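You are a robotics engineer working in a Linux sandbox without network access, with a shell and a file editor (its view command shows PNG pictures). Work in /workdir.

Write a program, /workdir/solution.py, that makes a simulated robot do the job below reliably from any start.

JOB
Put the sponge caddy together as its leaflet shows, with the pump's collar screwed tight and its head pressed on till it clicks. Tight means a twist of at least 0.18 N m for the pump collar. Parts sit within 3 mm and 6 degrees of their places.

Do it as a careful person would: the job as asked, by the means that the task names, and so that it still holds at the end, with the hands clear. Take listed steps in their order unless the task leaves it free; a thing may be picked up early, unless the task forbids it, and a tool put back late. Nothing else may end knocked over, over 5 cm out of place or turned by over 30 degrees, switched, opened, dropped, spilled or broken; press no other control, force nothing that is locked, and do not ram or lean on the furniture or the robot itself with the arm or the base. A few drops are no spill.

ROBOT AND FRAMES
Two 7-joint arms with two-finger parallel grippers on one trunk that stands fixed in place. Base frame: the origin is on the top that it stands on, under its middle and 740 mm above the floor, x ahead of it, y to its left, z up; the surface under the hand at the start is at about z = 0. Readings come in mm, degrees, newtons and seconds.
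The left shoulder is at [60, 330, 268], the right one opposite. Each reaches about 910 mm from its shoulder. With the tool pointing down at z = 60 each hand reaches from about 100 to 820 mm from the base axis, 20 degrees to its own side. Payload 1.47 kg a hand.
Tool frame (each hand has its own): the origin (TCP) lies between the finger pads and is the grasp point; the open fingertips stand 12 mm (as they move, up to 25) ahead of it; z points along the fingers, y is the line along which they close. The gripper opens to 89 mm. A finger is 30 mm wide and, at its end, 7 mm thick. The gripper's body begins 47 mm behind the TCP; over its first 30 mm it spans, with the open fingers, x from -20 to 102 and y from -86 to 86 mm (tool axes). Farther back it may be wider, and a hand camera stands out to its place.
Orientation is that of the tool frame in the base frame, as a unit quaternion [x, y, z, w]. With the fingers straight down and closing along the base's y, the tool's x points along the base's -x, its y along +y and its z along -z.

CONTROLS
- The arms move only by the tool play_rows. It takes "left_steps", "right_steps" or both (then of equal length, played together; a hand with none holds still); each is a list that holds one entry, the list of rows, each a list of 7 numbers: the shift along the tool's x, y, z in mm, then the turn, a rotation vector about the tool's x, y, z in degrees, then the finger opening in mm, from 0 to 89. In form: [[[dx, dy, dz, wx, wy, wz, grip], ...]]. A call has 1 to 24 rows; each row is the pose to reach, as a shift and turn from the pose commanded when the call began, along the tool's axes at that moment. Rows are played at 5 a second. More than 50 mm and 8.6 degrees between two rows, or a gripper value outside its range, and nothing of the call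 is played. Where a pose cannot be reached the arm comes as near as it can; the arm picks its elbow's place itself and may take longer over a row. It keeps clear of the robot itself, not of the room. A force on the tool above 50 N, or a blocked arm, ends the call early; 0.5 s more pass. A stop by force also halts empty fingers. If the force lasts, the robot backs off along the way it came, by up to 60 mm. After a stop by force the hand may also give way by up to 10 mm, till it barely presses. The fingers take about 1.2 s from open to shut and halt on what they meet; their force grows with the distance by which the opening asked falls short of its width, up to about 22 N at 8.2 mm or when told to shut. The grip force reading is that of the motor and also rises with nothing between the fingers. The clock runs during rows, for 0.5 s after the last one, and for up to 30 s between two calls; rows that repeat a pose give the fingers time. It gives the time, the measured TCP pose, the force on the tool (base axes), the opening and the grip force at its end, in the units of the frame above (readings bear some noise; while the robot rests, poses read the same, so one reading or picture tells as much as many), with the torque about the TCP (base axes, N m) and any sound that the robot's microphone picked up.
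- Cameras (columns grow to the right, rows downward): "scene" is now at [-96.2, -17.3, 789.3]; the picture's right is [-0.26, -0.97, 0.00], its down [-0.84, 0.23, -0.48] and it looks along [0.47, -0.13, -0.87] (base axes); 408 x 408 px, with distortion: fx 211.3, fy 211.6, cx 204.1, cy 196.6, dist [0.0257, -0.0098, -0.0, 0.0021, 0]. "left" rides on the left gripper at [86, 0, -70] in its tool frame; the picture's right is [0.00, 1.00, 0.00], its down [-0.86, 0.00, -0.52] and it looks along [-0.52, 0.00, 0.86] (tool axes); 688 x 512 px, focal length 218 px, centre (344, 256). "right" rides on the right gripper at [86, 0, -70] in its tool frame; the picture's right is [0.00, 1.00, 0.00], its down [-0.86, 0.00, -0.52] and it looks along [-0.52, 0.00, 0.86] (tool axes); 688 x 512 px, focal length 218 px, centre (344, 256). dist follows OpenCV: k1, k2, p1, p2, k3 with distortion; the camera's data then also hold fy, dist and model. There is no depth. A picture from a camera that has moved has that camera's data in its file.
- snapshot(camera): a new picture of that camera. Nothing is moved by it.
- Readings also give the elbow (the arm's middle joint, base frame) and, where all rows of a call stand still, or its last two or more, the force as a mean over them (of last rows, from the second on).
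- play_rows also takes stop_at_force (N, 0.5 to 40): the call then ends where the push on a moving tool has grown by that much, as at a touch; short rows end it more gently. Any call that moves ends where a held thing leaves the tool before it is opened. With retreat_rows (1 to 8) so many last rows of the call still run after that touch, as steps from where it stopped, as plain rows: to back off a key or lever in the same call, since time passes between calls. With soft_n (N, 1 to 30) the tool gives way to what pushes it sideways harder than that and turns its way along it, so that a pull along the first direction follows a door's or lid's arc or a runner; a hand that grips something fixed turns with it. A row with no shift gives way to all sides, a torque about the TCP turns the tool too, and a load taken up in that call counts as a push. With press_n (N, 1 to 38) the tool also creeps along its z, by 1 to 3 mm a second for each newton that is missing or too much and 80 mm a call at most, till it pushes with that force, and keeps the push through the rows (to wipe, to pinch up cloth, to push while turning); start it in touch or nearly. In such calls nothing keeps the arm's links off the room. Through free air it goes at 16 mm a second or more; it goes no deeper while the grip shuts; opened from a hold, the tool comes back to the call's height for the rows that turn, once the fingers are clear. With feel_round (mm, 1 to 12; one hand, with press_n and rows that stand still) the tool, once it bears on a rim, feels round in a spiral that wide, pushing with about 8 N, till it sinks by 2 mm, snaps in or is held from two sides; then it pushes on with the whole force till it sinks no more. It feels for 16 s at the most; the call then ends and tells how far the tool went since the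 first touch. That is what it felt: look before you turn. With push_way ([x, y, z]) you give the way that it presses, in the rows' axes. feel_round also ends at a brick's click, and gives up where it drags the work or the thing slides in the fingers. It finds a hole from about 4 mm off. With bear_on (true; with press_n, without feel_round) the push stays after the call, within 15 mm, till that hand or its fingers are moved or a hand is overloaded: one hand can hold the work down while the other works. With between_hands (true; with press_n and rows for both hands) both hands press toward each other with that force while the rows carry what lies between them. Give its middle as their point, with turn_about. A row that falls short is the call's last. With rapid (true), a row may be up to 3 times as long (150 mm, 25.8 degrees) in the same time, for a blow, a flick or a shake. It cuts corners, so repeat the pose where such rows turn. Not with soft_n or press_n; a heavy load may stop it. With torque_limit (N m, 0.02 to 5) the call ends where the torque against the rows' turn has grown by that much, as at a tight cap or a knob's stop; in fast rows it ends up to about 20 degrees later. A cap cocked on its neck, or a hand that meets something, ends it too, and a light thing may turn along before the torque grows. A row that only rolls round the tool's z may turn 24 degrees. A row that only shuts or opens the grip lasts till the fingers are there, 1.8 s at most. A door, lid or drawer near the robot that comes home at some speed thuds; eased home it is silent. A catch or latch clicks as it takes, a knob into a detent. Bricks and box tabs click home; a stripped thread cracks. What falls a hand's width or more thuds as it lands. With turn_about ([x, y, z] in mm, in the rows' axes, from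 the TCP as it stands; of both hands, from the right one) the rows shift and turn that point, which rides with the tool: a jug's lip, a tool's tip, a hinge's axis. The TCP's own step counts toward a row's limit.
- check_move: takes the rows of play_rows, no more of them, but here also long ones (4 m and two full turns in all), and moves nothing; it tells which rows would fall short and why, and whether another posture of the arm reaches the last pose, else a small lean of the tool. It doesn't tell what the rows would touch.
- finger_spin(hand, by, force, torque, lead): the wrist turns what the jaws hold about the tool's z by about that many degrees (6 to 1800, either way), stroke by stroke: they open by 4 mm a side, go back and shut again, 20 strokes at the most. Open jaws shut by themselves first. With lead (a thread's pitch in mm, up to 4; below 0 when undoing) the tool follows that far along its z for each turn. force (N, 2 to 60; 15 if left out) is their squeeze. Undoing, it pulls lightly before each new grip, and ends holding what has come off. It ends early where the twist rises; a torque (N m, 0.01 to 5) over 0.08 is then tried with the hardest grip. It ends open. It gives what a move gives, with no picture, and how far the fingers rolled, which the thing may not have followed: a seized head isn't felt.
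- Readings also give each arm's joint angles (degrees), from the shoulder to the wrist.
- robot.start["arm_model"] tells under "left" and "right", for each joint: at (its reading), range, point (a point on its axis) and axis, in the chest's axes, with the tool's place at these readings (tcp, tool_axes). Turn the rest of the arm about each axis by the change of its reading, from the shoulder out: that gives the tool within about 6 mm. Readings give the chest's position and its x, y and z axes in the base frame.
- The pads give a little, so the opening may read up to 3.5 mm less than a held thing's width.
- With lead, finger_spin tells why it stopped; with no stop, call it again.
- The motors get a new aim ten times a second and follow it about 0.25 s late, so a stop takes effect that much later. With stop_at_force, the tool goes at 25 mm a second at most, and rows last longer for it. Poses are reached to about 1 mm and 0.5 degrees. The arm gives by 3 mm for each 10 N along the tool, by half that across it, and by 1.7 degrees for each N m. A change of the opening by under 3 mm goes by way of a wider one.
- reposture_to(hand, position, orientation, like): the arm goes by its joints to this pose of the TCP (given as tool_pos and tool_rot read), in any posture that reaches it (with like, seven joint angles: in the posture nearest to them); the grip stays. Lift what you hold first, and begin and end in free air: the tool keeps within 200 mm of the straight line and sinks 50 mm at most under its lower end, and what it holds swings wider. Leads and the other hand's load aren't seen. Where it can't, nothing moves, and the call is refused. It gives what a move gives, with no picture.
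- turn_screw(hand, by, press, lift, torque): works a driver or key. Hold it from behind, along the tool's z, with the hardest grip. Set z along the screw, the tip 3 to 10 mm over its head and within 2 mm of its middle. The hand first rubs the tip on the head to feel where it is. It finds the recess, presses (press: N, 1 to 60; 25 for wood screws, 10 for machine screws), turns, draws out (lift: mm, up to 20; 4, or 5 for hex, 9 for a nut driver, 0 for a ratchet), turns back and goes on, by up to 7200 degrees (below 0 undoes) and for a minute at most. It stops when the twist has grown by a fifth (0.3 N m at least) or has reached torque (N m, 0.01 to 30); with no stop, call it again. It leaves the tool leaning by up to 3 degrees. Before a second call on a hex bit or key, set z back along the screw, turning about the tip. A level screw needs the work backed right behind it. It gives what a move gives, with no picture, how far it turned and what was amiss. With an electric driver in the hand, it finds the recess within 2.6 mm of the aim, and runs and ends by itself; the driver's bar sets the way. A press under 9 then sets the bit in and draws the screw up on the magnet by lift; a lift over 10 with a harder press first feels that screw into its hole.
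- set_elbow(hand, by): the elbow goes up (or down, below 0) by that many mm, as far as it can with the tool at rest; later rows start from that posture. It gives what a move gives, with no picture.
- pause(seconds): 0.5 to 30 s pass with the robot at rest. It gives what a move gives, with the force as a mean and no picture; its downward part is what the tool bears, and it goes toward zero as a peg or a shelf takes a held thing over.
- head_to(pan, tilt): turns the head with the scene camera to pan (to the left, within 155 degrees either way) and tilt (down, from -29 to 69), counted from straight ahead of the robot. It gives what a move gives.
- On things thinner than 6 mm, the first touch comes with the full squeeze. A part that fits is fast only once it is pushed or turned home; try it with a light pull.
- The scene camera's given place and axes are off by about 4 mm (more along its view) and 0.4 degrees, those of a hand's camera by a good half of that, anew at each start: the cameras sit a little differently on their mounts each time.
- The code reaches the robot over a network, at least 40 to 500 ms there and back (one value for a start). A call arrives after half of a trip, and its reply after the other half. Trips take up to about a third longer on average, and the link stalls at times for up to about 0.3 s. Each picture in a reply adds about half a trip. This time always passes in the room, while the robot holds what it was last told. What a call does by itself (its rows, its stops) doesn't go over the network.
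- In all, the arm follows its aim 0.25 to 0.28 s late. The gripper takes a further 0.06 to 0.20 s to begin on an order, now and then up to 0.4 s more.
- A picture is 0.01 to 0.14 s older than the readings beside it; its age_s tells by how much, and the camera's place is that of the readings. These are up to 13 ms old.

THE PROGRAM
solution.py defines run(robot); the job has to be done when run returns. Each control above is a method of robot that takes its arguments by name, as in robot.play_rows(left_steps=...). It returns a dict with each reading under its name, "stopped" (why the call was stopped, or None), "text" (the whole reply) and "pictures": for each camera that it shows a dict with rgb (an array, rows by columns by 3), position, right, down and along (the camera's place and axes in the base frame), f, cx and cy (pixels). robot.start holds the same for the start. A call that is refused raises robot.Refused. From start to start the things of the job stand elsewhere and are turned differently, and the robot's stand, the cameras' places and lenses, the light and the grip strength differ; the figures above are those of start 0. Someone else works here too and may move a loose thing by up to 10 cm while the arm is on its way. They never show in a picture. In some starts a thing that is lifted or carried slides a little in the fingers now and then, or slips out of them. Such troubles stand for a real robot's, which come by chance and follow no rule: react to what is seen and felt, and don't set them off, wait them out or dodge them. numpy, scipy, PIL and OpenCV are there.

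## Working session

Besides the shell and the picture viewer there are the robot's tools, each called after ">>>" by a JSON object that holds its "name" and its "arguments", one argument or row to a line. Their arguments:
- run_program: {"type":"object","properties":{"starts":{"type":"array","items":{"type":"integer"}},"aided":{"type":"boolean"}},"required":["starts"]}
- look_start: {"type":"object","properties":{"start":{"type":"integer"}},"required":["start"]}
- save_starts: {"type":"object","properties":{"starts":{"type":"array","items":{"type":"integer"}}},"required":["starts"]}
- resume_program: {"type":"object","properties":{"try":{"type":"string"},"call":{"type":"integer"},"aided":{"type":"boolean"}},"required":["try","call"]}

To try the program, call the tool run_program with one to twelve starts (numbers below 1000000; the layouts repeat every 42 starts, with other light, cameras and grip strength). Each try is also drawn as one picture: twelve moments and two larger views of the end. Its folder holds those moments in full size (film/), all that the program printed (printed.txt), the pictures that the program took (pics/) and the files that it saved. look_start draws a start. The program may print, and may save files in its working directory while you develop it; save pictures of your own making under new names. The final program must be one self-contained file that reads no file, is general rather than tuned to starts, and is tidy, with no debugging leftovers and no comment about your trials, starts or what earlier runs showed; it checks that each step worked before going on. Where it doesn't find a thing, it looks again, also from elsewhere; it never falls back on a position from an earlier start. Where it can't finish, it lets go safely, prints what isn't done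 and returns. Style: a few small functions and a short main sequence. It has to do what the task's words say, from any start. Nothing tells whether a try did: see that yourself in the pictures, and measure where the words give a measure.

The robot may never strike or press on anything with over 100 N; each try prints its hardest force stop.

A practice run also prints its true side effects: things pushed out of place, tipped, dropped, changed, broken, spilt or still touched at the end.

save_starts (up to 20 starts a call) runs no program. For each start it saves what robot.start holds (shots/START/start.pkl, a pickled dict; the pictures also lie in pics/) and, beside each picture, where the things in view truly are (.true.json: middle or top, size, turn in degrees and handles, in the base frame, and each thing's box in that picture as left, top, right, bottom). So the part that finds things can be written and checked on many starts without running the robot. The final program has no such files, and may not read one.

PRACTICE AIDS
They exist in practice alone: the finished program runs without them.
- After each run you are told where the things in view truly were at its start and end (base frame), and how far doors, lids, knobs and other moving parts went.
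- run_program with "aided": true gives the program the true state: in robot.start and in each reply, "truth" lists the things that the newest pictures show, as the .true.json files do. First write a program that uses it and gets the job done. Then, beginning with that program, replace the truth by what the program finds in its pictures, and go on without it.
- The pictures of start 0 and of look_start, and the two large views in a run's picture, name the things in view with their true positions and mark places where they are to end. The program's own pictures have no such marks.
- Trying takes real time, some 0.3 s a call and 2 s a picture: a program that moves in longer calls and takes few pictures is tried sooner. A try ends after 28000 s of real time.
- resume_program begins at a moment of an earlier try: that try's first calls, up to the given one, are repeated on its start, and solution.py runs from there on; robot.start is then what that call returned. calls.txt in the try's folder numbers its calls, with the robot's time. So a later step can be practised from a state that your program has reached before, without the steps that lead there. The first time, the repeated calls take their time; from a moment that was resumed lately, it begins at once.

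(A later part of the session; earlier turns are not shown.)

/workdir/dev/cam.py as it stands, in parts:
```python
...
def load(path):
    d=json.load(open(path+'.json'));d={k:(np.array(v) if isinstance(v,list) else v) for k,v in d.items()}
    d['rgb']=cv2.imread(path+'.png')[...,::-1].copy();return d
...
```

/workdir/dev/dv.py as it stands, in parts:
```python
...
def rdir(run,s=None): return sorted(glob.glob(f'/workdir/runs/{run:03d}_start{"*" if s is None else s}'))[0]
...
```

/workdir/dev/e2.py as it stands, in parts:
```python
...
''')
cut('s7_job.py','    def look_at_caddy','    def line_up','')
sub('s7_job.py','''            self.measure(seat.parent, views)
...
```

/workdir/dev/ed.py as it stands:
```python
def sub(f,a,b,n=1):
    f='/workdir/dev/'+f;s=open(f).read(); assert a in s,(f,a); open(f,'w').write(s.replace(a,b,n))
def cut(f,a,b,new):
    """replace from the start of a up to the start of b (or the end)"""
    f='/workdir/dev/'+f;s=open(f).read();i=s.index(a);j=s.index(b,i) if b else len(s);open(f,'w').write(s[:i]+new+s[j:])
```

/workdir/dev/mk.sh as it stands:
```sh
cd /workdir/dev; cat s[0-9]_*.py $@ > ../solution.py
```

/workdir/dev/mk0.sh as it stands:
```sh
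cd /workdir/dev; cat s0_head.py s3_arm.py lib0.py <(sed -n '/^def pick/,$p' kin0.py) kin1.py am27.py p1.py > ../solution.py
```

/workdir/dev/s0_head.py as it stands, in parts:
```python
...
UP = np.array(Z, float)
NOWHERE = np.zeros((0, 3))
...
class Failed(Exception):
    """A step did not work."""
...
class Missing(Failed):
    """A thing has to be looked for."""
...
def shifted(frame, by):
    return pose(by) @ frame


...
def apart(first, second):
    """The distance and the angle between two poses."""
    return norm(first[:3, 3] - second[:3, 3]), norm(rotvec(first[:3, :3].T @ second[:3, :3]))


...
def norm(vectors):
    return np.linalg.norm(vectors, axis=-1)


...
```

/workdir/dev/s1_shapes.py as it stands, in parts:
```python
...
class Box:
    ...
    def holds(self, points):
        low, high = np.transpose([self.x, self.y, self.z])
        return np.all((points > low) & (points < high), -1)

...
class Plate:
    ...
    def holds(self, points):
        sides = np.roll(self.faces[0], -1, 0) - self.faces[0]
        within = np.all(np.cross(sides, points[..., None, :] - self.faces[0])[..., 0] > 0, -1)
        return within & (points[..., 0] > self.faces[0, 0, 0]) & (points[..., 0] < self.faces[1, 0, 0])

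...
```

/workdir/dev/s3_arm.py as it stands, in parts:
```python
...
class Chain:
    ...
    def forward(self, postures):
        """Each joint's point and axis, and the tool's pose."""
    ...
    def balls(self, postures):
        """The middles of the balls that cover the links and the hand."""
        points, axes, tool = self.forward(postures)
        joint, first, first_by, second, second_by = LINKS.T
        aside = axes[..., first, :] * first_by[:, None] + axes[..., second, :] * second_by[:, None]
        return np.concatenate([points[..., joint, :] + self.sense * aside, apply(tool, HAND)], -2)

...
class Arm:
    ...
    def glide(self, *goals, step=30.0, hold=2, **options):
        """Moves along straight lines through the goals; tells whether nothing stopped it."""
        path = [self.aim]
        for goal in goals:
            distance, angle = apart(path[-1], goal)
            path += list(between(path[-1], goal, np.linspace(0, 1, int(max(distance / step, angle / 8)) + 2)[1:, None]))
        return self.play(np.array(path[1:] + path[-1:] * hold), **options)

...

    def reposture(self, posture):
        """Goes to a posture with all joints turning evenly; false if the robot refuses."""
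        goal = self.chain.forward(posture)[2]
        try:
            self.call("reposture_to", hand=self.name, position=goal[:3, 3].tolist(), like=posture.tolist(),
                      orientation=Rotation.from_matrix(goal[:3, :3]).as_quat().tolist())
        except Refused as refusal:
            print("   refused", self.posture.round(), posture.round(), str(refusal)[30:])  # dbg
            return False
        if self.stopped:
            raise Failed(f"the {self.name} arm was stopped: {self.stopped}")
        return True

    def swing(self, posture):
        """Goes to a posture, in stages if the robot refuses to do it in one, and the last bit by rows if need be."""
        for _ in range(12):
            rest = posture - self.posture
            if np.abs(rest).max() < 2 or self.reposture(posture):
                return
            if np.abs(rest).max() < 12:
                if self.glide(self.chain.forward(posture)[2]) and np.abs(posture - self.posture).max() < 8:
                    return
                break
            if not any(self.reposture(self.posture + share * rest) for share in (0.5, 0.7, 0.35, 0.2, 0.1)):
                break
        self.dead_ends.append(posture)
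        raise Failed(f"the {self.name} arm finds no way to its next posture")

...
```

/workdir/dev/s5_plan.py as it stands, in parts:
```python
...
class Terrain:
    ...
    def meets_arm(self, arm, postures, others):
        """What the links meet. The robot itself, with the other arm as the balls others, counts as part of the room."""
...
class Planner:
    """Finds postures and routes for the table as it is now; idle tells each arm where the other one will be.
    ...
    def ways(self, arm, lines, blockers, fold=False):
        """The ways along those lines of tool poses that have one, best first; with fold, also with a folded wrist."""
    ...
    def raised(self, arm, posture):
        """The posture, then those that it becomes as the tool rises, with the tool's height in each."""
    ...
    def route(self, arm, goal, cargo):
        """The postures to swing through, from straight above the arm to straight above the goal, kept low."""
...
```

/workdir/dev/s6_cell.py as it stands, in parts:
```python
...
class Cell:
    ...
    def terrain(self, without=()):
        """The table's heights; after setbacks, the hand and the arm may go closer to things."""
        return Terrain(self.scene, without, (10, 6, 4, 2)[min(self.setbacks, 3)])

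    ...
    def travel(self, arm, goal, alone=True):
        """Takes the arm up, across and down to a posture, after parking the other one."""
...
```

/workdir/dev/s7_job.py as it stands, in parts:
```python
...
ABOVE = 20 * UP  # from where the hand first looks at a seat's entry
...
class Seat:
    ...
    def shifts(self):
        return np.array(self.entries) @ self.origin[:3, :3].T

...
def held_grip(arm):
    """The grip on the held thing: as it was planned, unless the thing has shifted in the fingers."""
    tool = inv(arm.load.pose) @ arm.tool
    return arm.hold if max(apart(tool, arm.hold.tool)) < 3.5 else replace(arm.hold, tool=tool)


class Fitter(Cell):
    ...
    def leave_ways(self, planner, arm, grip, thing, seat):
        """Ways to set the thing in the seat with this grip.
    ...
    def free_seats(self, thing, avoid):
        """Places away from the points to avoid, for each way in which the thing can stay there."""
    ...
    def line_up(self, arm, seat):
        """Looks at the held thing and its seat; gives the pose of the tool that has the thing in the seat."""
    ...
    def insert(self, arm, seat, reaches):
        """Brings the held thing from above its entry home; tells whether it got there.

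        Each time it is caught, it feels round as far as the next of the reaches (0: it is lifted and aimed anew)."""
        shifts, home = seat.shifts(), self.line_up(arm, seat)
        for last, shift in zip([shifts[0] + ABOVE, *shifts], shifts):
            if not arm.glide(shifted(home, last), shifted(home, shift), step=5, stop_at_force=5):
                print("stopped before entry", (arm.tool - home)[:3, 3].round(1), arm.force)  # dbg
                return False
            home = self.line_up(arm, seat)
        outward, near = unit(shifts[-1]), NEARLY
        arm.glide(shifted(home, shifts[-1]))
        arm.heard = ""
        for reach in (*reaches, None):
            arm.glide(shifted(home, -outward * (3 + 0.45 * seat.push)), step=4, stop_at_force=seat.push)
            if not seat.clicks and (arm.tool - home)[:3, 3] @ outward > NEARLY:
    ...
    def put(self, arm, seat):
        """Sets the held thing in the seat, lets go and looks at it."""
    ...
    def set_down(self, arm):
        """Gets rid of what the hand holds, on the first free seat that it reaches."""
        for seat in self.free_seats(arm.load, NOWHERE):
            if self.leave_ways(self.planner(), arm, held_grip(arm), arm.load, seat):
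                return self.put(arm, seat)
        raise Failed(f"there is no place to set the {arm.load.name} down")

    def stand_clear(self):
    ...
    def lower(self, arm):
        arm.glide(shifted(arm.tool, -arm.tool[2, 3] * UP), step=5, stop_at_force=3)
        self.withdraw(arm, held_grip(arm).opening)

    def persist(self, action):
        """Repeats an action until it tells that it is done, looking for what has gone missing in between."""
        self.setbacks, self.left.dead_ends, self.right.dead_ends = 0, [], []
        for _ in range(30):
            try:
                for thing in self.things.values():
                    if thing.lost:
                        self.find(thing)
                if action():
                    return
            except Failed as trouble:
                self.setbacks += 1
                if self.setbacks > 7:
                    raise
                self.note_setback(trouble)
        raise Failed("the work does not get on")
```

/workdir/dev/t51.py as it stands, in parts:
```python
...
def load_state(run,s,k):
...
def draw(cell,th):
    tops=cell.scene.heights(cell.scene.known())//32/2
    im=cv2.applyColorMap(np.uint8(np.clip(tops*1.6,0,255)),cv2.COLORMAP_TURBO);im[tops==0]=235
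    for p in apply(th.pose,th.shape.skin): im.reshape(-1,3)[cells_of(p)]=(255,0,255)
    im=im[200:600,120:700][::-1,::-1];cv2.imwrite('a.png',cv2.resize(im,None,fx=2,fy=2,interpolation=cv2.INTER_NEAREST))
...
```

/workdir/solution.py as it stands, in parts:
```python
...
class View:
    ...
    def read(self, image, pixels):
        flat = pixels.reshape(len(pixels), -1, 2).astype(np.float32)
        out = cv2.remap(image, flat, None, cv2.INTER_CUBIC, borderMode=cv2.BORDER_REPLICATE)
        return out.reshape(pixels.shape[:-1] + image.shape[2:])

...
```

```bash
cd /workdir/dev; cat > t64.py <<'EOF'
from t51 import *
cell=load_state(39,119,91);arm=cell.right
start=np.array([23,-50,29,149,22,76,-2.]);arm.width=38.6
for goal in ([161,-31,-25,172,-48,77,-25],[124,-17,6,164,-34,69,-28],[94,-22,38,165,-24,64,-37],[94,-22,38,165,-24,64,143]):
  goal=np.array(goal,float)
  for sb in (0,3):
    cell.setbacks=sb;pl=Planner(cell.terrain(),{arm:cell.left.chain.balls(cell.parking[cell.left])})
    res=[]
    for a,b in((start,cell.parking[arm]),(cell.parking[arm],goal),(start,goal)):
        arm.posture=a;t=time.time()
        try: r=len(pl.route(arm,b,NOWHERE))
        except Failed: r='X'
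        res.append((r,round(time.time()-t,1)))
    ups=pl.raised(arm,goal)
    print(goal,sb,res,'raised',round(ups[0][0]),round(ups[-1][0]),ups[-1][1].round(),pl.terrain.meets_arm(arm,np.array([start,goal,ups[-1][1]]),pl.idle[arm]))
ups=pl.raised(arm,start);print(ups[0][0],ups[-1][0],ups[-1][1].round())
draw(cell,cell.things['pot'])
EOF
python3 t64.py
```

```text
[161. -31. -25. 172. -48.  77. -25.] 0 [(3, 0.1), (4, 3.2), (5, 5.3)] raised 96 456 [162. -44.  -6. 122. -41. 133. -57.] [1 0 0]
[161. -31. -25. 172. -48.  77. -25.] 3 [(3, 0.1), (10, 4.4), (10, 3.9)] raised 96 456 [162. -44.  -6. 122. -41. 133. -57.] [1 0 0]
[124. -17.   6. 164. -34.  69. -28.] 0 [(3, 0.0), ('X', 4.6), ('X', 4.8)] raised 96 186 [126. -32.   6. 159. -29.  87. -39.] [1 0 0]
[124. -17.   6. 164. -34.  69. -28.] 3 [(3, 0.0), ('X', 5.9), ('X', 5.5)] raised 96 186 [126. -32.   6. 159. -29.  87. -39.] [1 0 0]
[ 94. -22.  38. 165. -24.  64. -37.] 0 [(3, 0.1), ('X', 5.2), ('X', 5.0)] raised 98 113 [ 95. -26.  37. 165. -22.  67. -40.] [1 0 0]
[ 94. -22.  38. 165. -24.  64. -37.] 3 [(3, 0.1), ('X', 5.8), ('X', 4.0)] raised 98 113 [ 95. -26.  37. 165. -22.  67. -40.] [1 0 0]
[ 94. -22.  38. 165. -24.  64. 143.] 0 [(3, 0.0), ('X', 4.6), (5, 2.7)] raised 98 113 [ 95. -26.  37. 165. -22.  67. 140.] [1 0 0]
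[ 94. -22.  38. 165. -24.  64. 143.] 3 [(3, 0.0), ('X', 4.9), ('X', 4.6)] raised 98 113 [ 95. -26.  37. 165. -22.  67. 140.] [1 0 0]
247.26628912885792 247.26628912885792 [ 23. -50.  29. 149.  22.  76.  -2.]
```

```bash
cd /workdir; sed -n '/fit the grid/,$p' runs/039_start117/printed.txt | grep -v '^\.\.\.' | cut -c1-200 | head -70
```

```text
===== fit the grid
checkpoint 3 call 99
plan grid table right grip 2.6 cost 3.9 (30, [-21, -21, 0, 175, 14, 55, 12], 0) (30, [78, 10, 0, 141, -7, 59, -7], 0)
[25]  track grid worth 1.00 [0.62] score 0.62 [ 0.5  0.3 -0. ] [-0.  -0.   0.1] 
gripped grid 23.9 [-0.1  0.6  0.3]
[26]  track grid worth 0.81 [0.2  0.17 0.41] score 0.35 [-7.9  3.4 -4.6] [-1.9 22.2 -4.2] 
stopped before entry [-1.   0.9 15.3] [-0.4 -0.5 -0.7]
[27]  track grid worth 0.88 [0.23 0.54] score 0.51 [5.3 1.5 4.7] [-0.3  6.4 -0. ] 
stopped before entry [0.9 0.5 9.6] [-0.5 -0.1 -0.7]
[28]  track grid worth 0.89 [0.59] score 0.49 [-0.   0.   0.1] [-0.1 -0.1  0.1] 
stopped before entry [-0.1  1.1 10.3] [-0.3  0.4  1. ]
the grid does not go in; trying again
the grid cannot be set there with this grip; trying again
there is no place to set the grid down; trying again
the grid cannot be set there with this grip; trying again
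the grid cannot be set there with this grip; trying again
there is no place to set the grid down; trying again
the grid cannot be set there with this grip; trying again
Stopped: the grid cannot be set there with this grip. Not done: fit the grid, fit the divider, fit the flask, fit the pump, fit the collar, tighten the collar, fit the head, fit the pot, fit the brush
Traceback (most recent call last):
  File "solution.py", line 2182, in run
    cell.persist(steps[name])
    ~~~~~~~~~~~~^^^^^^^^^^^^^
  File "solution.py", line 2231, in _ps
    return _persist(self,action)
  File "solution.py", line 1993, in persist
    if action():
       ~~~~~~^^
  File "solution.py", line 1783, in advance
    self.put(holder, holder.load.seat)
    ~~~~~~~~^^^^^^^^^^^^^^^^^^^^^^^^^^
  File "solution.py", line 1930, in put
    raise Failed(f"the {thing.name} cannot be set there with this grip")
<run_path>.Failed: the grid cannot be set there with this grip
there is no place to set the grid down
the right hand did not get where it should: out of reach
```

```bash
cd /workdir; tail -42 runs/039_start117/trace.txt | cut -c1-230 | grep -v "hardest" | head -42; cd dev; cat > t65.py <<'EOF'
from t51 import *
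for k in (25,26,27,28):
    d=rdir(39,117);e=pickle.load(open(f'{d}/e{k:03d}.pkl','rb'));p=e['after']['poses']['grid'][0]
    print(k,p[:3,3].round(1),p[:3,2].round(2),e['after']['postures']['right'])
cell=load_state(39,117,28);draw(cell,cell.things['grid'])
EOF
python3 t65.py
```

```text
73 l play  3 [0.2, -0.3, 1.5, 0.0, 0.0, -0.0, 0.0] -> [299.4, -132.7, 52.2] F [0.9, -0.1, -4.7] T [-0.07, 0.29, -0.04] w 13.6 q [62, 24, 1, 117, -1, 38, 124] 
74 l play  3 [0.1, 0.2, 1.1, 0.0, -0.0, -0.0, 0.0] -> [299.4, -132.7, 52.2] F [0.1, 1.3, 0.1] T [0.01, 0.3, -0.07] w 13.6 q [62, 24, 1, 117, -1, 38, 123] 
75 l play  1 [-0.0, -0.0, 0.0, -0.0, -0.0, 0.0, 26.5] -> [299.2, -132.9, 52.2] F [0.5, -0.1, 0.0] T [-0.03, 0.0, 0.05] w 26.7 q [62, 24, 1, 117, -1, 38, 123] 
76 l play  7 [-0.2, -0.1, -70.0, -0.0, 0.0, -0.0, 26.5] -> [299.0, -133.1, 121.5] F [0.1, -0.5, 0.0] T [0.01, -0.04, -0.02] w 26.7 q [62, 16, 1, 115, -1, 48, 123] 
78 r play  1 [0.0, 0.0, 0.0, 0.0, -0.0, 0.0, 26.0] -> [332.2, -428.6, 538.2] F [-0.4, -0.3, -0.9] T [0.02, 0.0, -0.01] w 25.8 q [-20, -21, 0, 84, 0, 117, 0] 
79 l repo  1 [] -> [246.0, 551.9, 538.2] F [1.0, -0.3, 0.0] T [-0.01, 0.02, -0.02] w 26.7 q [-51, -21, 1, 84, 0, 117, 0] 
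80 l play  3 [0.5, 0.2, 0.1, -0.1, -0.0, -0.1, 26.5] -> [247.4, 552.8, 538.3] F [0.7, 0.1, -0.5] T [-0.01, 0.02, -0.02] w 26.7 q [-51, -21, 1, 84, 0, 117, 0] 
81 r repo  1 [] -> [270.3, -459.0, 112.3] F [0.2, 0.4, 1.6] T [-0.03, -0.02, 0.0] w 26.3 q [-31, -37, -1, 169, -1, 48, -37] 
82 r play  3 [-0.1, -0.2, 15.0, -0.1, 0.2, -0.1, 26.0] -> [270.4, -458.9, 97.8] F [-0.2, 0.5, 0.5] T [-0.01, 0.01, -0.03] w 26.3 q [-31, -34, -1, 171, -1, 43, -37] 
84 r play  3 [-0.2, -0.4, 35.1, 0.0, -0.1, -0.1, 26.0] -> [270.5, -458.5, 62.8] F [-0.5, 0.8, -0.1] T [0.01, 0.07, -0.03] w 26.3 q [-30, -26, -2, 173, -1, 33, -38] 
85 r play {'stop_at_force': 5} 10 [-0.2, -0.1, 35.1, 0.0, -0.1, 0.1, 26.0] -> [270.3, -457.6, 26.9] F [0.3, -0.7, 0.7] T [0.04, 0.02, 0.0] w 26.3 q [-30, -15, -2, 174, -1, 21, -38] 
86 r play  1 [0.0, 0.0, 0.0, 0.0, 0.0, -0.0, 0.0] -> [270.3, -457.6, 26.9] F [0.2, -0.3, -0.2] T [-0.03, 0.0, 0.02] w 14.1 q [-30, -15, -2, 174, -1, 21, -38] 
87 r play  4 [0.3, -0.4, -59.8, -0.1, 0.2, -0.1, 0.0] -> [269.5, -458.0, 86.6] F [1.1, -0.4, -0.4] T [-0.02, 0.06, -0.01] w 14.1 q [-30, -32, -2, 172, -1, 40, -37] 
88 r repo  1 [] -> [195.9, -73.2, 103.6] F [-0.8, 0.4, -0.5] T [0.0, 0.05, -0.01] w 14.1 q [51, -24, 12, 162, 7, 42, 87] 
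89 r play  3 [0.4, 0.5, 0.2, 0.1, 0.2, -0.1, 0.0] -> [196.0, -73.5, 103.4] F [0.0, -0.8, -1.1] T [0.0, 0.05, 0.02] w 14.1 q [51, -24, 12, 162, 7, 41, 87] 
91 r play {'stop_at_force': 5} 8 [1.0, -0.7, 20.3, -0.1, -0.1, 0.3, 0.0] -> [197.2, -74.4, 82.4] F [0.0, 0.5, -0.7] T [0.03, 0.02, -0.01] w 14.1 q [51, -20, 13, 164, 6, 36, 88] 
93 r play {'stop_at_force': 5} 13 [-0.0, -0.3, 46.2, -0.1, -0.3, 0.0, 0.0] -> [197.8, -74.5, 36.9] F [0.4, -0.1, 0.2] T [0.02, 0.02, -0.01] w 14.1 q [49, -9, 14, 165, 5, 24, 88] 
95 r play  3 [-0.0, -0.1, -0.0, -0.0, -0.1, 0.1, 0.0] -> [197.8, -74.4, 37.0] F [0.5, -1.0, 0.5] T [0.0, 0.04, -0.01] w 14.1 q [49, -9, 14, 165, 5, 24, 88] 
96 r play {'stop_at_force': 4} 24 [93.7, -0.5, 1.1, -0.0, -0.0, 0.1, 0.0] -> [275.5, -119.2, 36.0] F [0.0, -0.1, -0.1] T [0.02, 0.01, 0.06] w 14.1 q [40, -7, 5, 163, 1, 24, 74] {'stopped': "stopped in row 24 (right hand): the forc
97 r play  1 [0.0, -0.0, 0.0, 0.0, 0.0, -0.0, 26.0] -> [275.4, -119.2, 35.9] F [0.8, -0.3, 0.1] T [-0.01, 0.0, 0.03] w 26.1 q [40, -7, 5, 163, 1, 24, 74] 
98 r play  7 [-0.1, 0.0, -69.9, 0.0, 0.0, -0.0, 26.0] -> [276.3, -118.5, 105.6] F [-0.3, -0.5, -0.2] T [0.03, 0.0, -0.02] w 26.1 q [40, -21, 5, 160, 2, 41, 73] 
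100 r repo  1 [] -> [210.1, -360.1, 98.6] F [-0.1, 0.4, -0.5] T [0.0, 0.03, 0.0] w 26.1 q [-24, -28, -2, 166, 10, 70, 14] 
101 r play  3 [-0.2, -0.0, 0.3, -0.1, -0.3, 0.0, 26.0] -> [209.9, -360.0, 98.3] F [0.1, 0.2, 0.5] T [0.01, 0.01, 0.09] w 26.1 q [-23, -27, -2, 165, 9, 71, 14] 
102 r play  1 [-0.0, -0.0, 0.0, -0.0, 0.0, 0.0, 36.0] -> [209.8, -360.0, 98.3] F [-0.1, -1.3, 0.6] T [-0.01, -0.01, 0.0] w 36.2 q [-23, -27, -2, 165, 9, 71, 14] 
104 r play  3 [0.2, -0.8, 34.8, 0.0, 0.1, -0.1, 36.0] -> [196.5, -345.2, 67.4] F [-0.7, -0.1, 0.0] T [-0.04, 0.02, 0.0] w 36.2 q [-22, -25, -1, 170, 12, 63, 14] 
105 r play {'stop_at_force': 5} 9 [2.0, 0.2, 33.1, 0.3, 0.3, -0.1, 36.0] -> [186.1, -336.6, 39.5] F [0.3, 0.3, -0.9] T [0.02, -0.01, -0.02] w 36.2 q [-20, -21, -1, 174, 14, 56, 12] 
106 r play  1 [0.0, 0.0, -0.0, 0.0, 0.0, 0.0, 0.0] -> [186.2, -336.7, 39.6] F [-0.1, 0.6, 0.3] T [0.01, -0.03, -0.01] w 23.9 q [-20, -21, -1, 174, 14, 56, 12] 
107 r play  23 [-164.4, -3.3, -286.2, 0.0, 0.0, 0.0, 0.0] -> [186.9, -337.1, 367.7] F [0.0, -0.8, -0.5] T [0.02, 0.02, 0.02] w 24.9 q [-21, -45, -3, 131, 11, 122, 25] 
108 r repo  1 [] -> [140.8, -58.0, 365.9] F [0.8, -0.5, 0.3] T [0.02, 0.0, 0.01] w 23.7 q [75, -12, 4, 106, -6, 115, -13] 
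109 r play  13 [150.5, 0.6, 259.7, -0.1, 0.1, 0.0, 0.0] -> [143.4, -58.8, 65.2] F [0.7, -0.3, -0.1] T [-0.02, 0.0, 0.01] w 23.7 q [71, 5, 6, 140, -7, 64, -7] 
111 r play {'stop_at_force': 5} 10 [16.8, -5.5, 21.3, 1.6, -22.2, 4.1, 0.0] -> [136.9, -53.9, 45.7] F [-0.4, -0.5, -0.7] T [0.01, -0.01, 0.01] w 24.5 q [77, 28, 3, 120, -7, 85, -1] {'stopped': "stopped in row 8 (right hand): the f
112 r play  6 [-10.0, 0.4, -7.7, 0.0, 0.0, 0.0, 0.0] -> [134.9, -53.2, 58.2] F [0.2, 0.5, -0.5] T [0.01, 0.01, 0.02] w 24.5 q [77, 26, 3, 120, -7, 86, -1] 
114 r play {'stop_at_force': 5} 9 [10.1, 1.1, 8.0, 0.6, -6.3, -0.1, 0.0] -> [137.3, -52.9, 46.9] F [-0.5, -0.1, -0.7] T [0.02, 0.0, 0.04] w 24.5 q [77, 33, 3, 114, -7, 91, -1] {'stopped': "stopped in row 9 (right hand): the force 
115 r play  6 [-15.7, 0.4, -9.8, -0.0, 0.0, -0.0, 0.0] -> [137.2, -53.0, 66.1] F [-0.7, -0.8, -0.5] T [0.0, 0.03, 0.0] w 24.5 q [76, 30, 3, 114, -7, 94, -1] 
117 r play {'stop_at_force': 5} 7 [17.0, -1.3, 11.2, -0.1, -0.4, -0.2, 0.0] -> [136.3, -52.3, 47.6] F [-0.3, 0.4, 1.0] T [0.16, -0.02, -0.01] w 24.5 q [76, 33, 3, 114, -7, 92, -1] {'stopped': "stopped in row 7 (right hand): the fo
118 r play  6 [-15.1, 0.4, -9.2, 0.0, -0.0, 0.0, 0.0] -> [136.2, -51.9, 66.6] F [-0.2, 0.0, -1.3] T [-0.03, -0.01, 0.01] w 24.5 q [76, 31, 4, 114, -7, 94, -1] 
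119 r play {'stop_at_force': 3} 16 [56.1, -1.4, 34.1, -0.1, -0.1, -0.0, 0.0] -> [136.3, -52.1, 48.2] F [0.4, -0.3, 0.0] T [0.03, 0.02, -0.01] w 24.5 q [76, 33, 4, 114, -7, 92, -1] {'stopped': "stopped in row 6 (right hand): the fo
120 r play  1 [0.0, 0.0, 0.0, 0.0, 0.0, -0.0, 36.0] -> [136.3, -52.2, 48.1] F [0.5, 0.5, 0.7] T [0.02, -0.01, -0.04] w 36.2 q [76, 33, 4, 114, -7, 92, -1] 
121 r play  7 [0.0, 0.0, -69.9, 0.0, 0.0, -0.0, 36.0] -> [138.8, -2.6, 78.5] F [0.2, 0.2, -0.7] T [-0.04, 0.03, -0.01] w 36.2 q [76, 37, 4, 101, -7, 101, -1] {'right hand out of reach, approached as far as the arm can': 'row 5 (ro
122 r repo  1 [] -> [331.8, -369.1, 538.1] F [0.7, 0.7, 0.1] T [-0.04, 0.02, -0.03] w 36.2 q [-19, -24, 6, 86, 3, 118, 8] 
123 r repo  1 [] -> [332.9, -429.4, 538.5] F [0.2, -0.3, 0.3] T [0.02, 0.03, 0.0] w 36.2 q [-20, -21, 0, 84, 0, 117, 0] 
124 r play  3 [-0.3, -0.1, 0.4, -0.2, -0.1, 0.1, 36.0] -> [331.8, -429.0, 537.8] F [0.0, -0.1, 0.2] T [-0.01, -0.01, 0.0] w 36.0 q [-20, -21, 0, 84, 0, 117, 0] 
25 [ 179.2 -328.6    0.1] [-0. -0.  1.] (array([-23.4, -27.1,  -1.7, 165.4,   9.4,  70.6,  14.3]), 36.2)
26 [146.6 -58.3  32.5] [ 0.02 -0.38  0.93] (array([ 71. ,   5.4,   6.4, 140.1,  -7.4,  64.2,  -7.3]), 23.7)
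27 [140.2 -62.5  19.7] [-0.01 -0.11  0.99] (array([ 76.9,  26. ,   3. , 119.7,  -6.7,  86.5,  -1.1]), 24.5)
28 [141.9 -66.4  28.7] [-0.   -0.01  1.  ] (array([ 76.4,  30.2,   3.1, 114.4,  -6.6,  93.5,  -1.2]), 24.5)
```

```bash
cd /workdir/dev; cat > /tmp/e1.py <<'EOF'
import sys;sys.path.insert(0,'/workdir/dev')
from ed import *
sub('s3_arm.py','''    def swing(self, posture):
        """Goes to a posture, in stages if the robot refuses to do it in one, and the last bit by rows if need be."""
        for _ in range(12):
            rest = posture - self.posture
            if np.abs(rest).max() < 2 or self.reposture(posture):
                return
            if np.abs(rest).max() < 12:
                if self.glide(self.chain.forward(posture)[2]) and np.abs(posture - self.posture).max() < 8:
                    return
                break
            if not any(self.reposture(self.posture + share * rest) for share in (0.5, 0.7, 0.35, 0.2, 0.1)):
                break
''','''    def swing(self, posture):
        """Goes to a posture, in stages if it cannot be done in one, and the last bit by rows if need be."""
        for _ in range(16):
            rest = posture - self.posture
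            if np.abs(rest).max() < 2 or self.reposture(posture):
                return
            if np.abs(rest).max() < 12:
                if self.glide(self.chain.forward(posture)[2]) and np.abs(posture - self.posture).max() < 8:
                    return
                break
            if not any(self.reposture(self.posture + share * rest) for share in (0.5, 0.35, 0.2, 0.1)):
                break
''')
sub('s3_arm.py','''    def reposture(self, posture):
        """Goes to a posture with all joints turning evenly; false if the robot refuses."""
        goal = self.chain.forward(posture)[2]
        try:
''','''    def reposture(self, posture):
        """Goes to a posture with all joints turning evenly; false if the robot refuses or would take a way of its own.

        That it does where the tool would stray far from the straight line, sink, or tip what it holds."""
        tools = self.chain.forward(np.linspace(self.posture, posture, 20))[2]
        track, goal = tools[:, :3, 3], tools[-1]
        if (norm(track - np.linspace(track[0], track[-1], 20)).max() > 180 or track[:, 2].min() < track[[0, -1], 2].min() - 40
                or self.load and norm(tools[:, 2, :3] - tools[0, 2, :3]).max() > 0.48):
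            return False
        try:
''')
sub('s7_job.py','''        shifts, home = seat.shifts(), self.line_up(arm, seat)
        for last''','''        shifts, home = seat.shifts(), self.line_up(arm, seat)
        if np.any(np.greater(apart(arm.tool, shifted(home, shifts[0] + ABOVE)), (20, 10))):
            raise Failed(f"the {arm.load.name} is not lined up as planned")
        for last''')
sub('s7_job.py','''        """Gets rid of what the hand holds, on the first free seat that it reaches."""
        for seat in self.free_seats(arm.load, NOWHERE):
            if self.leave_ways(self.planner(), arm, held_grip(arm), arm.load, seat):
                return self.put(arm, seat)
        raise Failed(f"there is no place to set the {arm.load.name} down")
''','''        """Gets rid of what the hand holds on the first free seat that it reaches, or else lets it go as it touches."""
        thing, planner, seats = arm.load, self.planner(), list(self.free_seats(arm.load, NOWHERE))
        for seat in seats if self.setbacks < 6 else ():
            if self.leave_ways(planner, arm, held_grip(arm), thing, seat):
                return self.put(arm, seat)
        for seat in (replace(seat, entries=[50 * UP]) for seat in seats if not seat.parent):
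            if ways := self.leave_ways(planner, arm, arm.hold, thing, seat):
                self.travel(arm, ways[0].postures[-1])
                self.lower(arm)
                raise Missing(thing, "was let go where it touched the table")
        raise Failed(f"there is no place to set the {thing.name} down")
''')
sub('s7_job.py','for _ in range(30):','for _ in range(40):')
sub('s7_job.py','if self.setbacks > 7:','if self.setbacks > 12:')
EOF
python3 /tmp/e1.py; grep -n "class Missing" -A8 s0_head.py; cat offall.sh; cat t31.py
```

```text
31:class Missing(Failed):
32-    """A thing has to be looked for."""
33-
34-    def __init__(self, thing, why):
35-        super().__init__(f"the {thing.name} {why}")
36-        thing.lost = True
37-
38-
39-# ---------------------------------------------------------------- poses
cd /workdir/dev; L=${@:-$(seq 0 41)}; echo $L | xargs -n 3 -P 2 python3 off.py | sort -n | cut -c1-230
"""offline: part lies somewhere in some rest after a drop; can it be fitted?  args: seed count [part] [-v]"""
import sys
from off import *
import off
def trial(s,name,ri,rng,verbose=False):
    off._S[0]=s;f=F2(s);f.s=s;f.held={};buf=io.StringIO();t=time.time();res='ok'
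    cell=Assembler(f)
    with contextlib.redirect_stdout(buf):
        cell.get_bearings();cell.take_stock()
        site=pickle.load(open(f'/tmp/site{s}.pkl','rb')) if os.path.exists(f'/tmp/site{s}.pkl') else None
        if site is None:
            cell.persist(cell.prepare);cell.persist(partial(cell.advance,cell.things['pan'],cell.seat('pan')))
            site={n:t_.pose for n,t_ in cell.things.items()};pickle.dump(site,open(f'/tmp/site{s}.pkl','wb'))
            return trial(s,name,ri,rng,verbose)
        for n,p in site.items(): cell.things[n].pose=p
        for n in LEAFLET_STEPS:
            if n==name: break
            cell.seat(n).receive(cell.things[n])
        th=cell.things[name];a,b=th.middle,cell.things['base'].middle
        if name=='pan': a=apply(layout(s)['pan'],PAN.middle)[0]
        tops=widened(cell.scene.heights(cell.scene.known([th])),2).ravel()
        for _ in range(2000):
            p=(a+rng.uniform()*(b-a)+rng.normal(size=3)*45)*(1,1,0);rest=th.shape.rests[ri]
            fr=pose(p,rng.uniform(0,360))@shifted(rest,-apply(rest,th.shape.middle)[0]*(1,1,0))
            if not tops[cells_of(apply(fr,th.shape.hull))].any(): break
        th.pose=fr;th.seat=cell.seat(name)
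        for arm in cell.arms: cell.park(arm)
    buf=io.StringIO()
    try:
        with contextlib.redirect_stdout(buf):
            cell.persist(partial(cell.advance,th,cell.seat(name)))
    except Failed as e: res='FAILED '+str(e)
    except Exception: res='CRASH '+' | '.join(l.strip() for l in traceback.format_exc().split('\n') if l.startswith('  File') or 'Error' in l)[-260:]
    L=buf.getvalue().split('\n')
    if verbose: print('\n'.join(l for l in L if l.strip() and not l.startswith(('    settle','gripped','insert'))))
    ev=[l.split()[1]+('T' if ' table ' in l else '')+':'+l.split('cost ')[1].split()[0] if l.startswith('plan') else '!'+l[:-14][-22:] for l in L if l.startswith('plan') or 'trying again' in l]
    gap=CELL*cv2.distanceTransform(np.uint8(tops==0).reshape(CELLS),cv2.DIST_L2,5).ravel()[cells_of(apply(fr,th.shape.hull))].min()
    print(name,ri,f'L{s}',res,f'{time.time()-t:.0f}s',apply(fr,th.shape.middle)[0,:2].round(),f'gap {gap:.0f}',' '.join(ev[:9]),flush=True)
if __name__=='__main__':
    v='-v' in sys.argv;A=[a for a in sys.argv[1:] if a!='-v']
    cases=[(n,i) for n in LEAFLET_STEPS for i in range(len(make_things()[n].shape.rests)) if not(i==0 and n in HOLDERS)]
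    for seed in map(int,A[0].split(',')):
        for k,(n,i) in enumerate(cases):
            if len(A)>1 and not(n in A[1:] or f'{n}{i}' in A[1:]): continue
            print(seed,end=' ');trial([16,18,19,21,22,23,7,12][(seed+k)%8],n,i,np.random.default_rng(seed*100+k),v)
```

```bash
cd /workdir/dev; timeout 570 bash offall.sh $(seq 0 20) > /tmp/offa.txt 2>&1; cat /tmp/offa.txt
```

```text
0 ok  39s 419 maxcost 6.4 SITES2 pan>pan pan>brush pan>head
1 ok  25s 350 maxcost 5.4 SITES2 pan>brush
2 ok  64s 410 maxcost 4.1 SITES7 MOVED pan>pan head>head
3 ok  52s 427 maxcost 6.1 SITES9 MOVED >grid >head
4 ok  24s 369 maxcost 3.7 SITES4 MOVED pan>pan
5 ok  125s 499 maxcost 5.2 SITES17 MOVED >collar >head >pot head>head pot>pot
6 ok  27s 344 maxcost 3.6 SITES2 pan>pan
7 ok  16s 347 maxcost 2.2 SITES4 MOVED
8 ok  28s 417 maxcost 3.2 SITES4 MOVED pan>pan grid>grid
9 ok  39s 374 maxcost 5.1 SITES9 MOVED pan>pot
10 ok  48s 402 maxcost 5.0 SITES6 MOVED >pot pan>pan
11 ok  101s 494 maxcost 7.4 SITES16 MOVED >flask >head pan>pan pan>flask pan>brush
12 ok  42s 400 maxcost 5.4 SITES3 :d can get hold of the collar pan>pan pan>pot collar:d can get hold of the collar collar>collar
13 ok  60s 395 maxcost 4.1 SITES9 MOVED >head pan>pan
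14 ok  52s 405 maxcost 3.3 SITES10 MOVED >flask head>head
15 ok  43s 440 maxcost 5.9 SITES4 MOVED pan>pan pan>flask head>head
16 ok  23s 345 maxcost 5.5 SITES2 pan>brush
17 ok  24s 376 maxcost 3.6 SITES2 pan>pan pan>flask pan>pan
18 ok  27s 351 maxcost 2.6 SITES2 head>head
19 ok  26s 379 maxcost 4.1 SITES2 pan>pot head>brush
20 ok  35s 411 maxcost 4.7 SITES7 MOVED pan>pan pan>flask
```

```bash
cd /workdir/dev; timeout 575 bash offall.sh $(seq 21 41) > /tmp/offb.txt 2>&1; cat /tmp/offb.txt
```

```text
21 ok  19s 354 maxcost 5.4 SITES2 pan>brush
22 ok  17s 369 maxcost 6.3 SITES2 pan>collar pan>head
23 ok  25s 380 maxcost 4.3 SITES2 pan>pan pan>brush
24 ok  59s 374 maxcost 3.3 SITES18 MOVED >grid
25 ok  46s 468 maxcost 5.6 SITES8 MOVED >flask pan>pan pan>flask collar>pot
26 ok  19s 384 maxcost 2.0 SITES4 MOVED pan>pan
27 ok  22s 345 maxcost 3.8 SITES2 pan>pan
28 ok  55s 347 maxcost 4.7 SITES12 MOVED
29 ok  44s 443 maxcost 6.3 SITES8 MOVED >head >flask >pot pan>pan
30 ok  20s 358 maxcost 2.9 SITES2 pan>pan
31 ok  56s 490 maxcost 7.5 SITES9 MOVED >pan >brush pan>pan head>brush pot>pot
32 ok  25s 401 maxcost 6.7 SITES2 pan>pan pan>brush pan>collar
33 ok  17s 378 maxcost 3.9 SITES4 MOVED grid>grid
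34 ok  26s 377 maxcost 4.1 SITES2 pan>pan pan>collar
35 ok  56s 423 maxcost 4.4 SITES4 MOVED pan>pan pot>pot pot:free route for the right arm pot>pot pot:free route for the right arm
36 ok  25s 399 maxcost 3.6 SITES2 pan>pan grid>grid head>head
37 ok  34s 404 maxcost 5.3 SITES2 pan>brush collar>collar
38 ok  30s 348 maxcost 4.9 SITES2 pan>pan
39 ok  24s 380 maxcost 4.4 SITES2 pan>pan pan>pot
40 ok  79s 424 maxcost 8.6 SITES11 MOVED >head pan>flask
41 ok  34s 405 maxcost 4.9 SITES4 MOVED pan>pan head>head
```

```bash
cd /workdir; bash dev/mk.sh rec.py; python3 -c "import ast;ast.parse(open('solution.py').read())"; wc -l solution.py
```

```text
2262 solution.py
```

>>> {"name": "run_program", "arguments": {
  "starts": [121,122,123,124]
}}

```text
start 121: the program ran to its end; ended at 661 s after 364 calls; force stops 0; side effects: none; picture: runs/040_start121/film.png
truly, at the start (base frame, mm): caddy base middle [253.0, 40.0, 27.0], turned -42.0 degrees; drip pan middle [292.0, -319.0, 11.0], turned 105.0 degrees; drain grid middle [354.0, -119.0, 16.0], turned -41.0 degrees; sponge divider middle [498.0, -103.0, 30.0], turned -11.0 degrees; soap flask middle [138.0, 199.0, 56.0], turned -123.0 degrees; pump unit middle [212.0, 249.0, 76.0], turned -54.0 degrees; brush pot middle [232.0, -140.0, 24.0], turned -153.0 degrees; knob brush middle [186.0, -59.0, 40.0], turned -81.0 degrees; rail bow middle [347.0, 111.0, 75.0], turned -49.0 degrees; pump collar middle [-15.0, 92.0, 10.0], turned 154.0 degrees; pump head middle [83.0, -173.0, 11.0], turned 157.0 degrees; leaflet middle [476.0, 201.0, 133.0], turned -45.0 degrees; long drilled block middle [348.0, 112.0, 17.0], turned -49.0 degrees; turned pump stand middle [212.0, 249.0, 50.0],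 turned -54.0 degrees; slotted block middle [498.0, -103.0, 11.0], turned -11.0 degrees
truly, at the end (base frame, mm): caddy base middle [255.0, 41.0, 27.0], turned -42.0 degrees; drip pan middle [239.0, 24.0, 19.0], turned -42.0 degrees; drain grid middle [254.0, 39.0, 42.0], turned -43.0 degrees; sponge divider middle [270.0, 26.0, 55.0], turned -42.0 degrees; soap flask middle [195.0, 95.0, 64.0], turned -103.0 degrees; pump unit middle [195.0, 95.0, 96.0], turned -82.0 degrees; brush pot middle [315.0, -14.0, 32.0], turned -146.0 degrees; knob brush middle [316.0, -14.0, 52.0], turned -68.0 degrees; rail bow middle [283.0, 73.0, 79.0], turned -42.0 degrees; pump collar middle [195.0, 95.0, 116.0], turned -66.0 degrees; pump head middle [205.0, 86.0, 160.0], turned -42.0 degrees
2, -4, 0, 137, 29, 65, -43], 0) (30, [32, -15, 0, 148, 35, 59, -32], 0)
[107]  track rail worth 0.77 [0.56 0.44] score 0.50 [0.2 0.  0. ] [-0.1  0.1 -0. ] 
gripped rail 13.5 [ 0.4  0.7 -0.9]
[108]  track base worth 0.55 [0.55 0.27] score 0.65 [ 0.3 -0.  -0. ] [ 0. -0.  0.] 
[109]  track rail worth 0.64 [0.56 0.29] score 0.41 [ 0.1 -0.   0. ] [0.1 0.2 0.2] 
[110]  track base worth 0.47 [0.56 0.44] score 0.70 [-0.   0.1 -0. ] [ 0. -0.  0.] 
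[111]  track rail worth 0.66 [0.59] score 0.40 [-0.2 -0.2  0.2] [ 0.1 -0.  -0. ] 
[112]  track base worth 0.48 [0.53 0.38 0.39] score 0.67 [-0.1  0.2  0. ] [ 0. -0.  0.] 
[113]  track rail worth 0.66 [0.6] score 0.39 [ 0.1  0.1 -0.2] [0.  0.  0.1] 
insert rail [ 1.1 -1.4 25. ] [-0.1  0.8  0.1] True 
insert rail [0.7 0.5 0.1] [ 1.4 -0.9 -0.3] True 
[114]  track base worth 0.62 [0.56 0.27] score 0.57 [-0.1  0.  -0. ] [ 0.  -0.  -0.1] 
[115]  track rail worth 0.77 [0.33 0.38 0.26] score 0.47 [0.4 0.7 1.4] [ 3.5 -0.8 -0.3] 
The caddy is put together.



............................................................................................................................................................................................................................................................................................................................................................................................................................................................................................................................................................................................................................................................................................................................................................................................................................................................................................................................................................................................................................................................................................................................................................................................................................................................................................................................................................................................................................................................................................................................................................

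start 122: the program ran to its end; ended at 1333 s after 630 calls; force stops 0; side effects: none; picture: runs/040_start122/film.png
truly, at the start (base frame, mm): caddy base middle [400.0, -206.0, 27.0], turned -104.0 degrees; drip pan middle [219.0, -321.0, 11.0], turned -6.0 degrees; drain grid middle [261.0, -480.0, 16.0], turned -176.0 degrees; sponge divider middle [444.0, -415.0, 30.0], turned -73.0 degrees; soap flask middle [168.0, -144.0, 56.0], turned -172.0 degrees; pump unit middle [401.0, -6.0, 76.0], turned -91.0 degrees; brush pot middle [199.0, 31.0, 24.0], turned -89.0 degrees; knob brush middle [430.0, 121.0, 40.0], turned -59.0 degrees; rail bow middle [526.0, -213.0, 75.0], turned -92.0 degrees; pump collar middle [599.0, 75.0, 10.0], turned -6.0 degrees; pump head middle [244.0, -104.0, 11.0], turned -90.0 degrees; turned pump stand middle [401.0, -6.0, 50.0], turned -91.0 degrees; leaflet middle [678.0, -204.0, 133.0], turned -90.0 degrees; long drilled block middle [527.0, -213.0, 17.0], turned -92.0 degrees; slotted block middle [444.0, -415.0, 11.0], turned -73.0 degrees; scrap tray middle [305.0, 200.0, 11.0], turned 0.0 degrees
truly, at the end (base frame, mm): caddy base middle [400.0, -206.0, 27.0], turned -104.0 degrees; drip pan middle [378.0, -201.0, 19.0], turned -104.0 degrees; drain grid middle [399.0, -205.0, 42.0], turned -104.0 degrees; sponge divider middle [394.0, -227.0, 55.0], turned 77.0 degrees; soap flask middle [419.0, -127.0, 64.0], turned -51.0 degrees; pump unit middle [419.0, -127.0, 96.0], turned -92.0 degrees; brush pot middle [380.0, -284.0, 32.0], turned -159.0 degrees; knob brush middle [380.0, -284.0, 52.0], turned -93.0 degrees; rail bow middle [442.0, -216.0, 79.0], turned -104.0 degrees; pump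 collar middle [419.0, -127.0, 116.0], turned -115.0 degrees; pump head middle [415.0, -140.0, 160.0], turned -104.0 degrees
nt 12 call 601
plan rail  right grip 0.0 cost 1.2 (29, [11, 31, 0, 86, 6, 91, 102], 0) (30, [10, 14, 0, 112, 12, 82, 109], 0)
[166]  track rail worth 0.77 [0.64] score 0.58 [-0.1 -0.2  0. ] [0.1 0.1 0. ] 
gripped rail 13.6 [-0.1  0.5  0.7]
[167]  track base worth 0.55 [0.51 0.42 0.4 ] score 0.67 [ 0.8 -0.3 -0. ] [-0.  0. -0.] 
[168]  track rail worth 0.66 [0.58] score 0.44 [ 0.3 -0.1 -0. ] [ 0.1 -0.1 -0. ] 
[169]  track base worth 0.53 [0.55 0.42] score 0.63 [0.2 0.1 0. ] [-0. -0.  0.] 
[170]  track rail worth 0.66 [0.6] score 0.46 [-0.3 -0.1  0. ] [-0.  0. -0.] 
insert rail [-0.1 -0.5  0.1] [-0.3  0.1  0.5] True 
[171]  track base worth 0.61 [0.54 0.4 ] score 0.57 [-0.  -0.2  0. ] [-0.  -0.   0.1] 
[172]  track rail worth 0.80 [0.38 0.4  0.3 ] score 0.57 [0.3 6.  2.4] [ 5.7 -0.2 -0.2] 
[173]  track base worth 1.59 [0.58] score 0.66 [-0.1 -0.   0. ] [ 0. -0.  0.] 
[174]  track rail worth 2.55 [0.29 0.45 0.44] score 0.52 [ 0.1 -0.4  0.1] [ 2.5 -0.1 -0.1] 
The caddy is put together.



............................................................................................................................................................................................................................................................................................................................................................................................................................................................................................................................................................................................................................................................................................................................................................................................................................................................................................................................................................................................................................................................................................................................................................................................................................................................................................................................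................................................................................................................................................................................................................................

start 123: the program ran to its end; ended at 707 s after 383 calls; force stops 0; side effects: none; picture: runs/040_start123/film.png
truly, at the start (base frame, mm): caddy base middle [414.0, -185.0, 27.0], turned -93.0 degrees; drip pan middle [200.0, -404.0, 11.0], turned 67.0 degrees; drain grid middle [440.0, -466.0, 16.0], turned -12.0 degrees; sponge divider middle [509.0, -371.0, 30.0], turned -74.0 degrees; soap flask middle [440.0, 43.0, 56.0], turned 97.0 degrees; pump unit middle [522.0, 60.0, 76.0], turned -81.0 degrees; brush pot middle [254.0, -193.0, 24.0], turned -113.0 degrees; knob brush middle [192.0, -79.0, 40.0], turned -168.0 degrees; rail bow middle [532.0, -195.0, 75.0], turned -90.0 degrees; pump collar middle [303.0, -17.0, 10.0], turned 93.0 degrees; pump head middle [319.0, -254.0, 11.0], turned 89.0 degrees; turned pump stand middle [522.0, 60.0, 50.0], turned -81.0 degrees; long drilled block middle [533.0, -195.0, 17.0], turned -90.0 degrees; slotted block middle [509.0, -371.0, 11.0], turned -74.0 degrees; scrap tray middle [305.0, 200.0, 11.0], turned 0.0 degrees; leaflet middle [679.0, -195.0, 133.0], turned -90.0 degrees
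truly, at the end (base frame, mm): caddy base middle [414.0, -186.0, 27.0], turned -94.0 degrees; drip pan middle [391.0, -184.0, 19.0], turned -94.0 degrees; drain grid middle [414.0, -185.0, 42.0], turned 87.0 degrees; sponge divider middle [412.0, -208.0, 55.0], turned -94.0 degrees; soap flask middle [418.0, -105.0, 64.0], turned 84.0 degrees; brush pot middle [408.0, -267.0, 32.0], turned -129.0 degrees; knob brush middle [408.0, -267.0, 52.0], turned -162.0 degrees; rail bow middle [453.0, -188.0, 79.0], turned -94.0 degrees; pump collar middle [418.0, -105.0, 116.0], turned 59.0 degrees; pump head middle [418.0, -118.0, 160.0], turned -87.0 degrees
pot worth 0.55 [0.56] score 0.43 [-0.1 -0.1  0. ] [ 0. -0.  0.] 
[120]  track brush worth 0.47 [0.54 0.48] score 0.62 [ 0.1  0.1 -0.3] [ 0.1 -0.1 -0. ] 
===== fit the rail
checkpoint 12 call 360
plan rail  right grip 0.0 cost 1.2 (29, [13, 33, 0, 83, 6, 92, 101], 0) (30, [14, 19, 0, 104, 9, 85, 105], 0)
[121]  track rail worth 0.77 [0.69] score 0.60 [-0.  -0.1 -0. ] [-0.1  0.1  0. ] 
gripped rail 13.7 [-0.3  0.3  0. ]
[122]  track base worth 0.56 [0.53 0.41 0.43] score 0.73 [-0.3  0.2 -0. ] [-0.  -0.  -0.1] 
[123]  track rail worth 0.67 [0.63] score 0.47 [-0.2  0.2  0. ] [-0.1 -0.1  0. ] 
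[124]  track base worth 0.50 [0.6] score 0.68 [-0.3  0.1  0. ] [-0. -0.  0.] 
[125]  track rail worth 0.66 [0.66] score 0.48 [-0.   0.  -0.1] [ 0.1  0.  -0. ] 
insert rail [-0.7  0.  -0.2] [-0.2 -1.3  0.5] True 
[126]  track base worth 0.62 [0.63] score 0.65 [-0.4  0.1  0. ] [-0. -0.  0.] 
[127]  track rail worth 0.77 [0.63] score 0.58 [-0.2  0.2 -0. ] [-0.4  0.   0. ] 
The caddy is put together.



............................................................................................................................................................................................................................................................................................................................................................................................................................................................................................................................................................................................................................................................................................................................................................................................................................................................................................................................................................................................................................................................................................................................................................................................................................................................................................................................................................................................................................................................................................................................................................

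start 124: the program ran to its end; ended at 850 s after 456 calls; force stops 0; side effects: none; picture: runs/040_start124/film.png
truly, at the start (base frame, mm): caddy base middle [258.0, -318.0, 27.0], turned -176.0 degrees; drain grid middle [343.0, -528.0, 16.0], turned -19.0 degrees; sponge divider middle [384.0, -429.0, 30.0], turned -72.0 degrees; soap flask middle [269.0, 31.0, 56.0], turned -84.0 degrees; pump unit middle [306.0, -95.0, 76.0], turned -90.0 degrees; brush pot middle [423.0, 27.0, 24.0], turned -146.0 degrees; knob brush middle [261.0, -195.0, 40.0], turned 48.0 degrees; rail bow middle [434.0, -241.0, 75.0], turned -91.0 degrees; pump collar middle [187.0, 48.0, 10.0], turned -165.0 degrees; pump head middle [74.0, -212.0, 11.0], turned -158.0 degrees; leaflet middle [588.0, -227.0, 133.0], turned -89.0 degrees; turned pump stand middle [306.0, -95.0, 50.0], turned -90.0 degrees; long drilled block middle [435.0, -241.0, 17.0], turned -91.0 degrees; slotted block middle [384.0, -429.0, 11.0], turned -72.0 degrees; leaflet middle [564.0, 335.0, 133.0], turned -90.0 degrees
truly, at the end (base frame, mm): caddy base middle [168.0, -68.0, 27.0], turned 120.0 degrees; drip pan middle [189.0, -55.0, 19.0], turned 120.0 degrees; drain grid middle [169.0, -68.0, 42.0], turned -60.0 degrees; sponge divider middle [158.0, -49.0, 55.0], turned -60.0 degrees; soap flask middle [210.0, -137.0, 64.0], turned -30.0 degrees; pump unit middle [209.0, -137.0, 96.0], turned 8.0 degrees; brush pot middle [128.0, 3.0, 32.0], turned -56.0 degrees; knob brush middle [129.0, 4.0, 52.0], turned 125.0 degrees; rail bow middle [136.0, -87.0, 79.0], turned -60.0 degrees; pump collar middle [210.0, -137.0, 116.0], turned -16.0 degrees; pump head middle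 [203.0, -126.0, 161.0], turned 122.0 degrees
52 [ 0.2  0.3 -0. ] [-0. -0.  0.] 
[118]  track brush worth 0.44 [0.5  0.24 0.3 ] score 0.52 [-0.3  0.4 -0.4] [-0.2 -0.3 -0. ] 
===== fit the rail
checkpoint 12 call 436
plan rail  right grip 0.0 cost 0.9 (29, [10, 13, 0, 113, 5, 83, 99], 0) (30, [59, -13, 0, 144, 15, 77, 112], 0)
[119]  track rail worth 0.77 [0.54 0.43] score 0.58 [ 0.1 -0.2  0. ] [-0.   0.  -0.1] 
gripped rail 13.7 [0.2 0.3 1.1]
[120]  track base worth 0.53 [0.63] score 0.52 [-0.1  0.3  0. ] [-0.  0.  0.] 
[121]  track rail worth 0.66 [0.49 0.34 0.39] score 0.37 [ 0.  -0.1 -0.2] [-0.2  0.  -0.3] 
[122]  track base worth 0.53 [0.64] score 0.54 [-0.1  0.4  0. ] [-0.   0.   0.1] 
[123]  track rail worth 0.67 [0.48 0.42 0.3 ] score 0.34 [-0.1  0.1 -0.5] [-0.2 -0.1  0.1] 
insert rail [ 0.9  0.4 -0.8] [ 0.3 -0.5 -1.1] True 
[124]  track base worth 0.47 [0.66] score 0.70 [ 0.1 -0.2  0. ] [-0. -0.  0.] 
[125]  track rail worth 0.72 [0.3  0.41 0.33] score 0.50 [ 0.2  0.2 -0.3] [ 1.6 -0.1  0.1] 
The caddy is put together.



...........................................................................................................................................................................................................................................................................................................................................................................................................................................................................................................................................................................................................................................................................................................................................................................................................................................................................................................................................................................................................................................................................................................................................................................................................................................................................................................................................................................................................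.................................................................................................................................................
```

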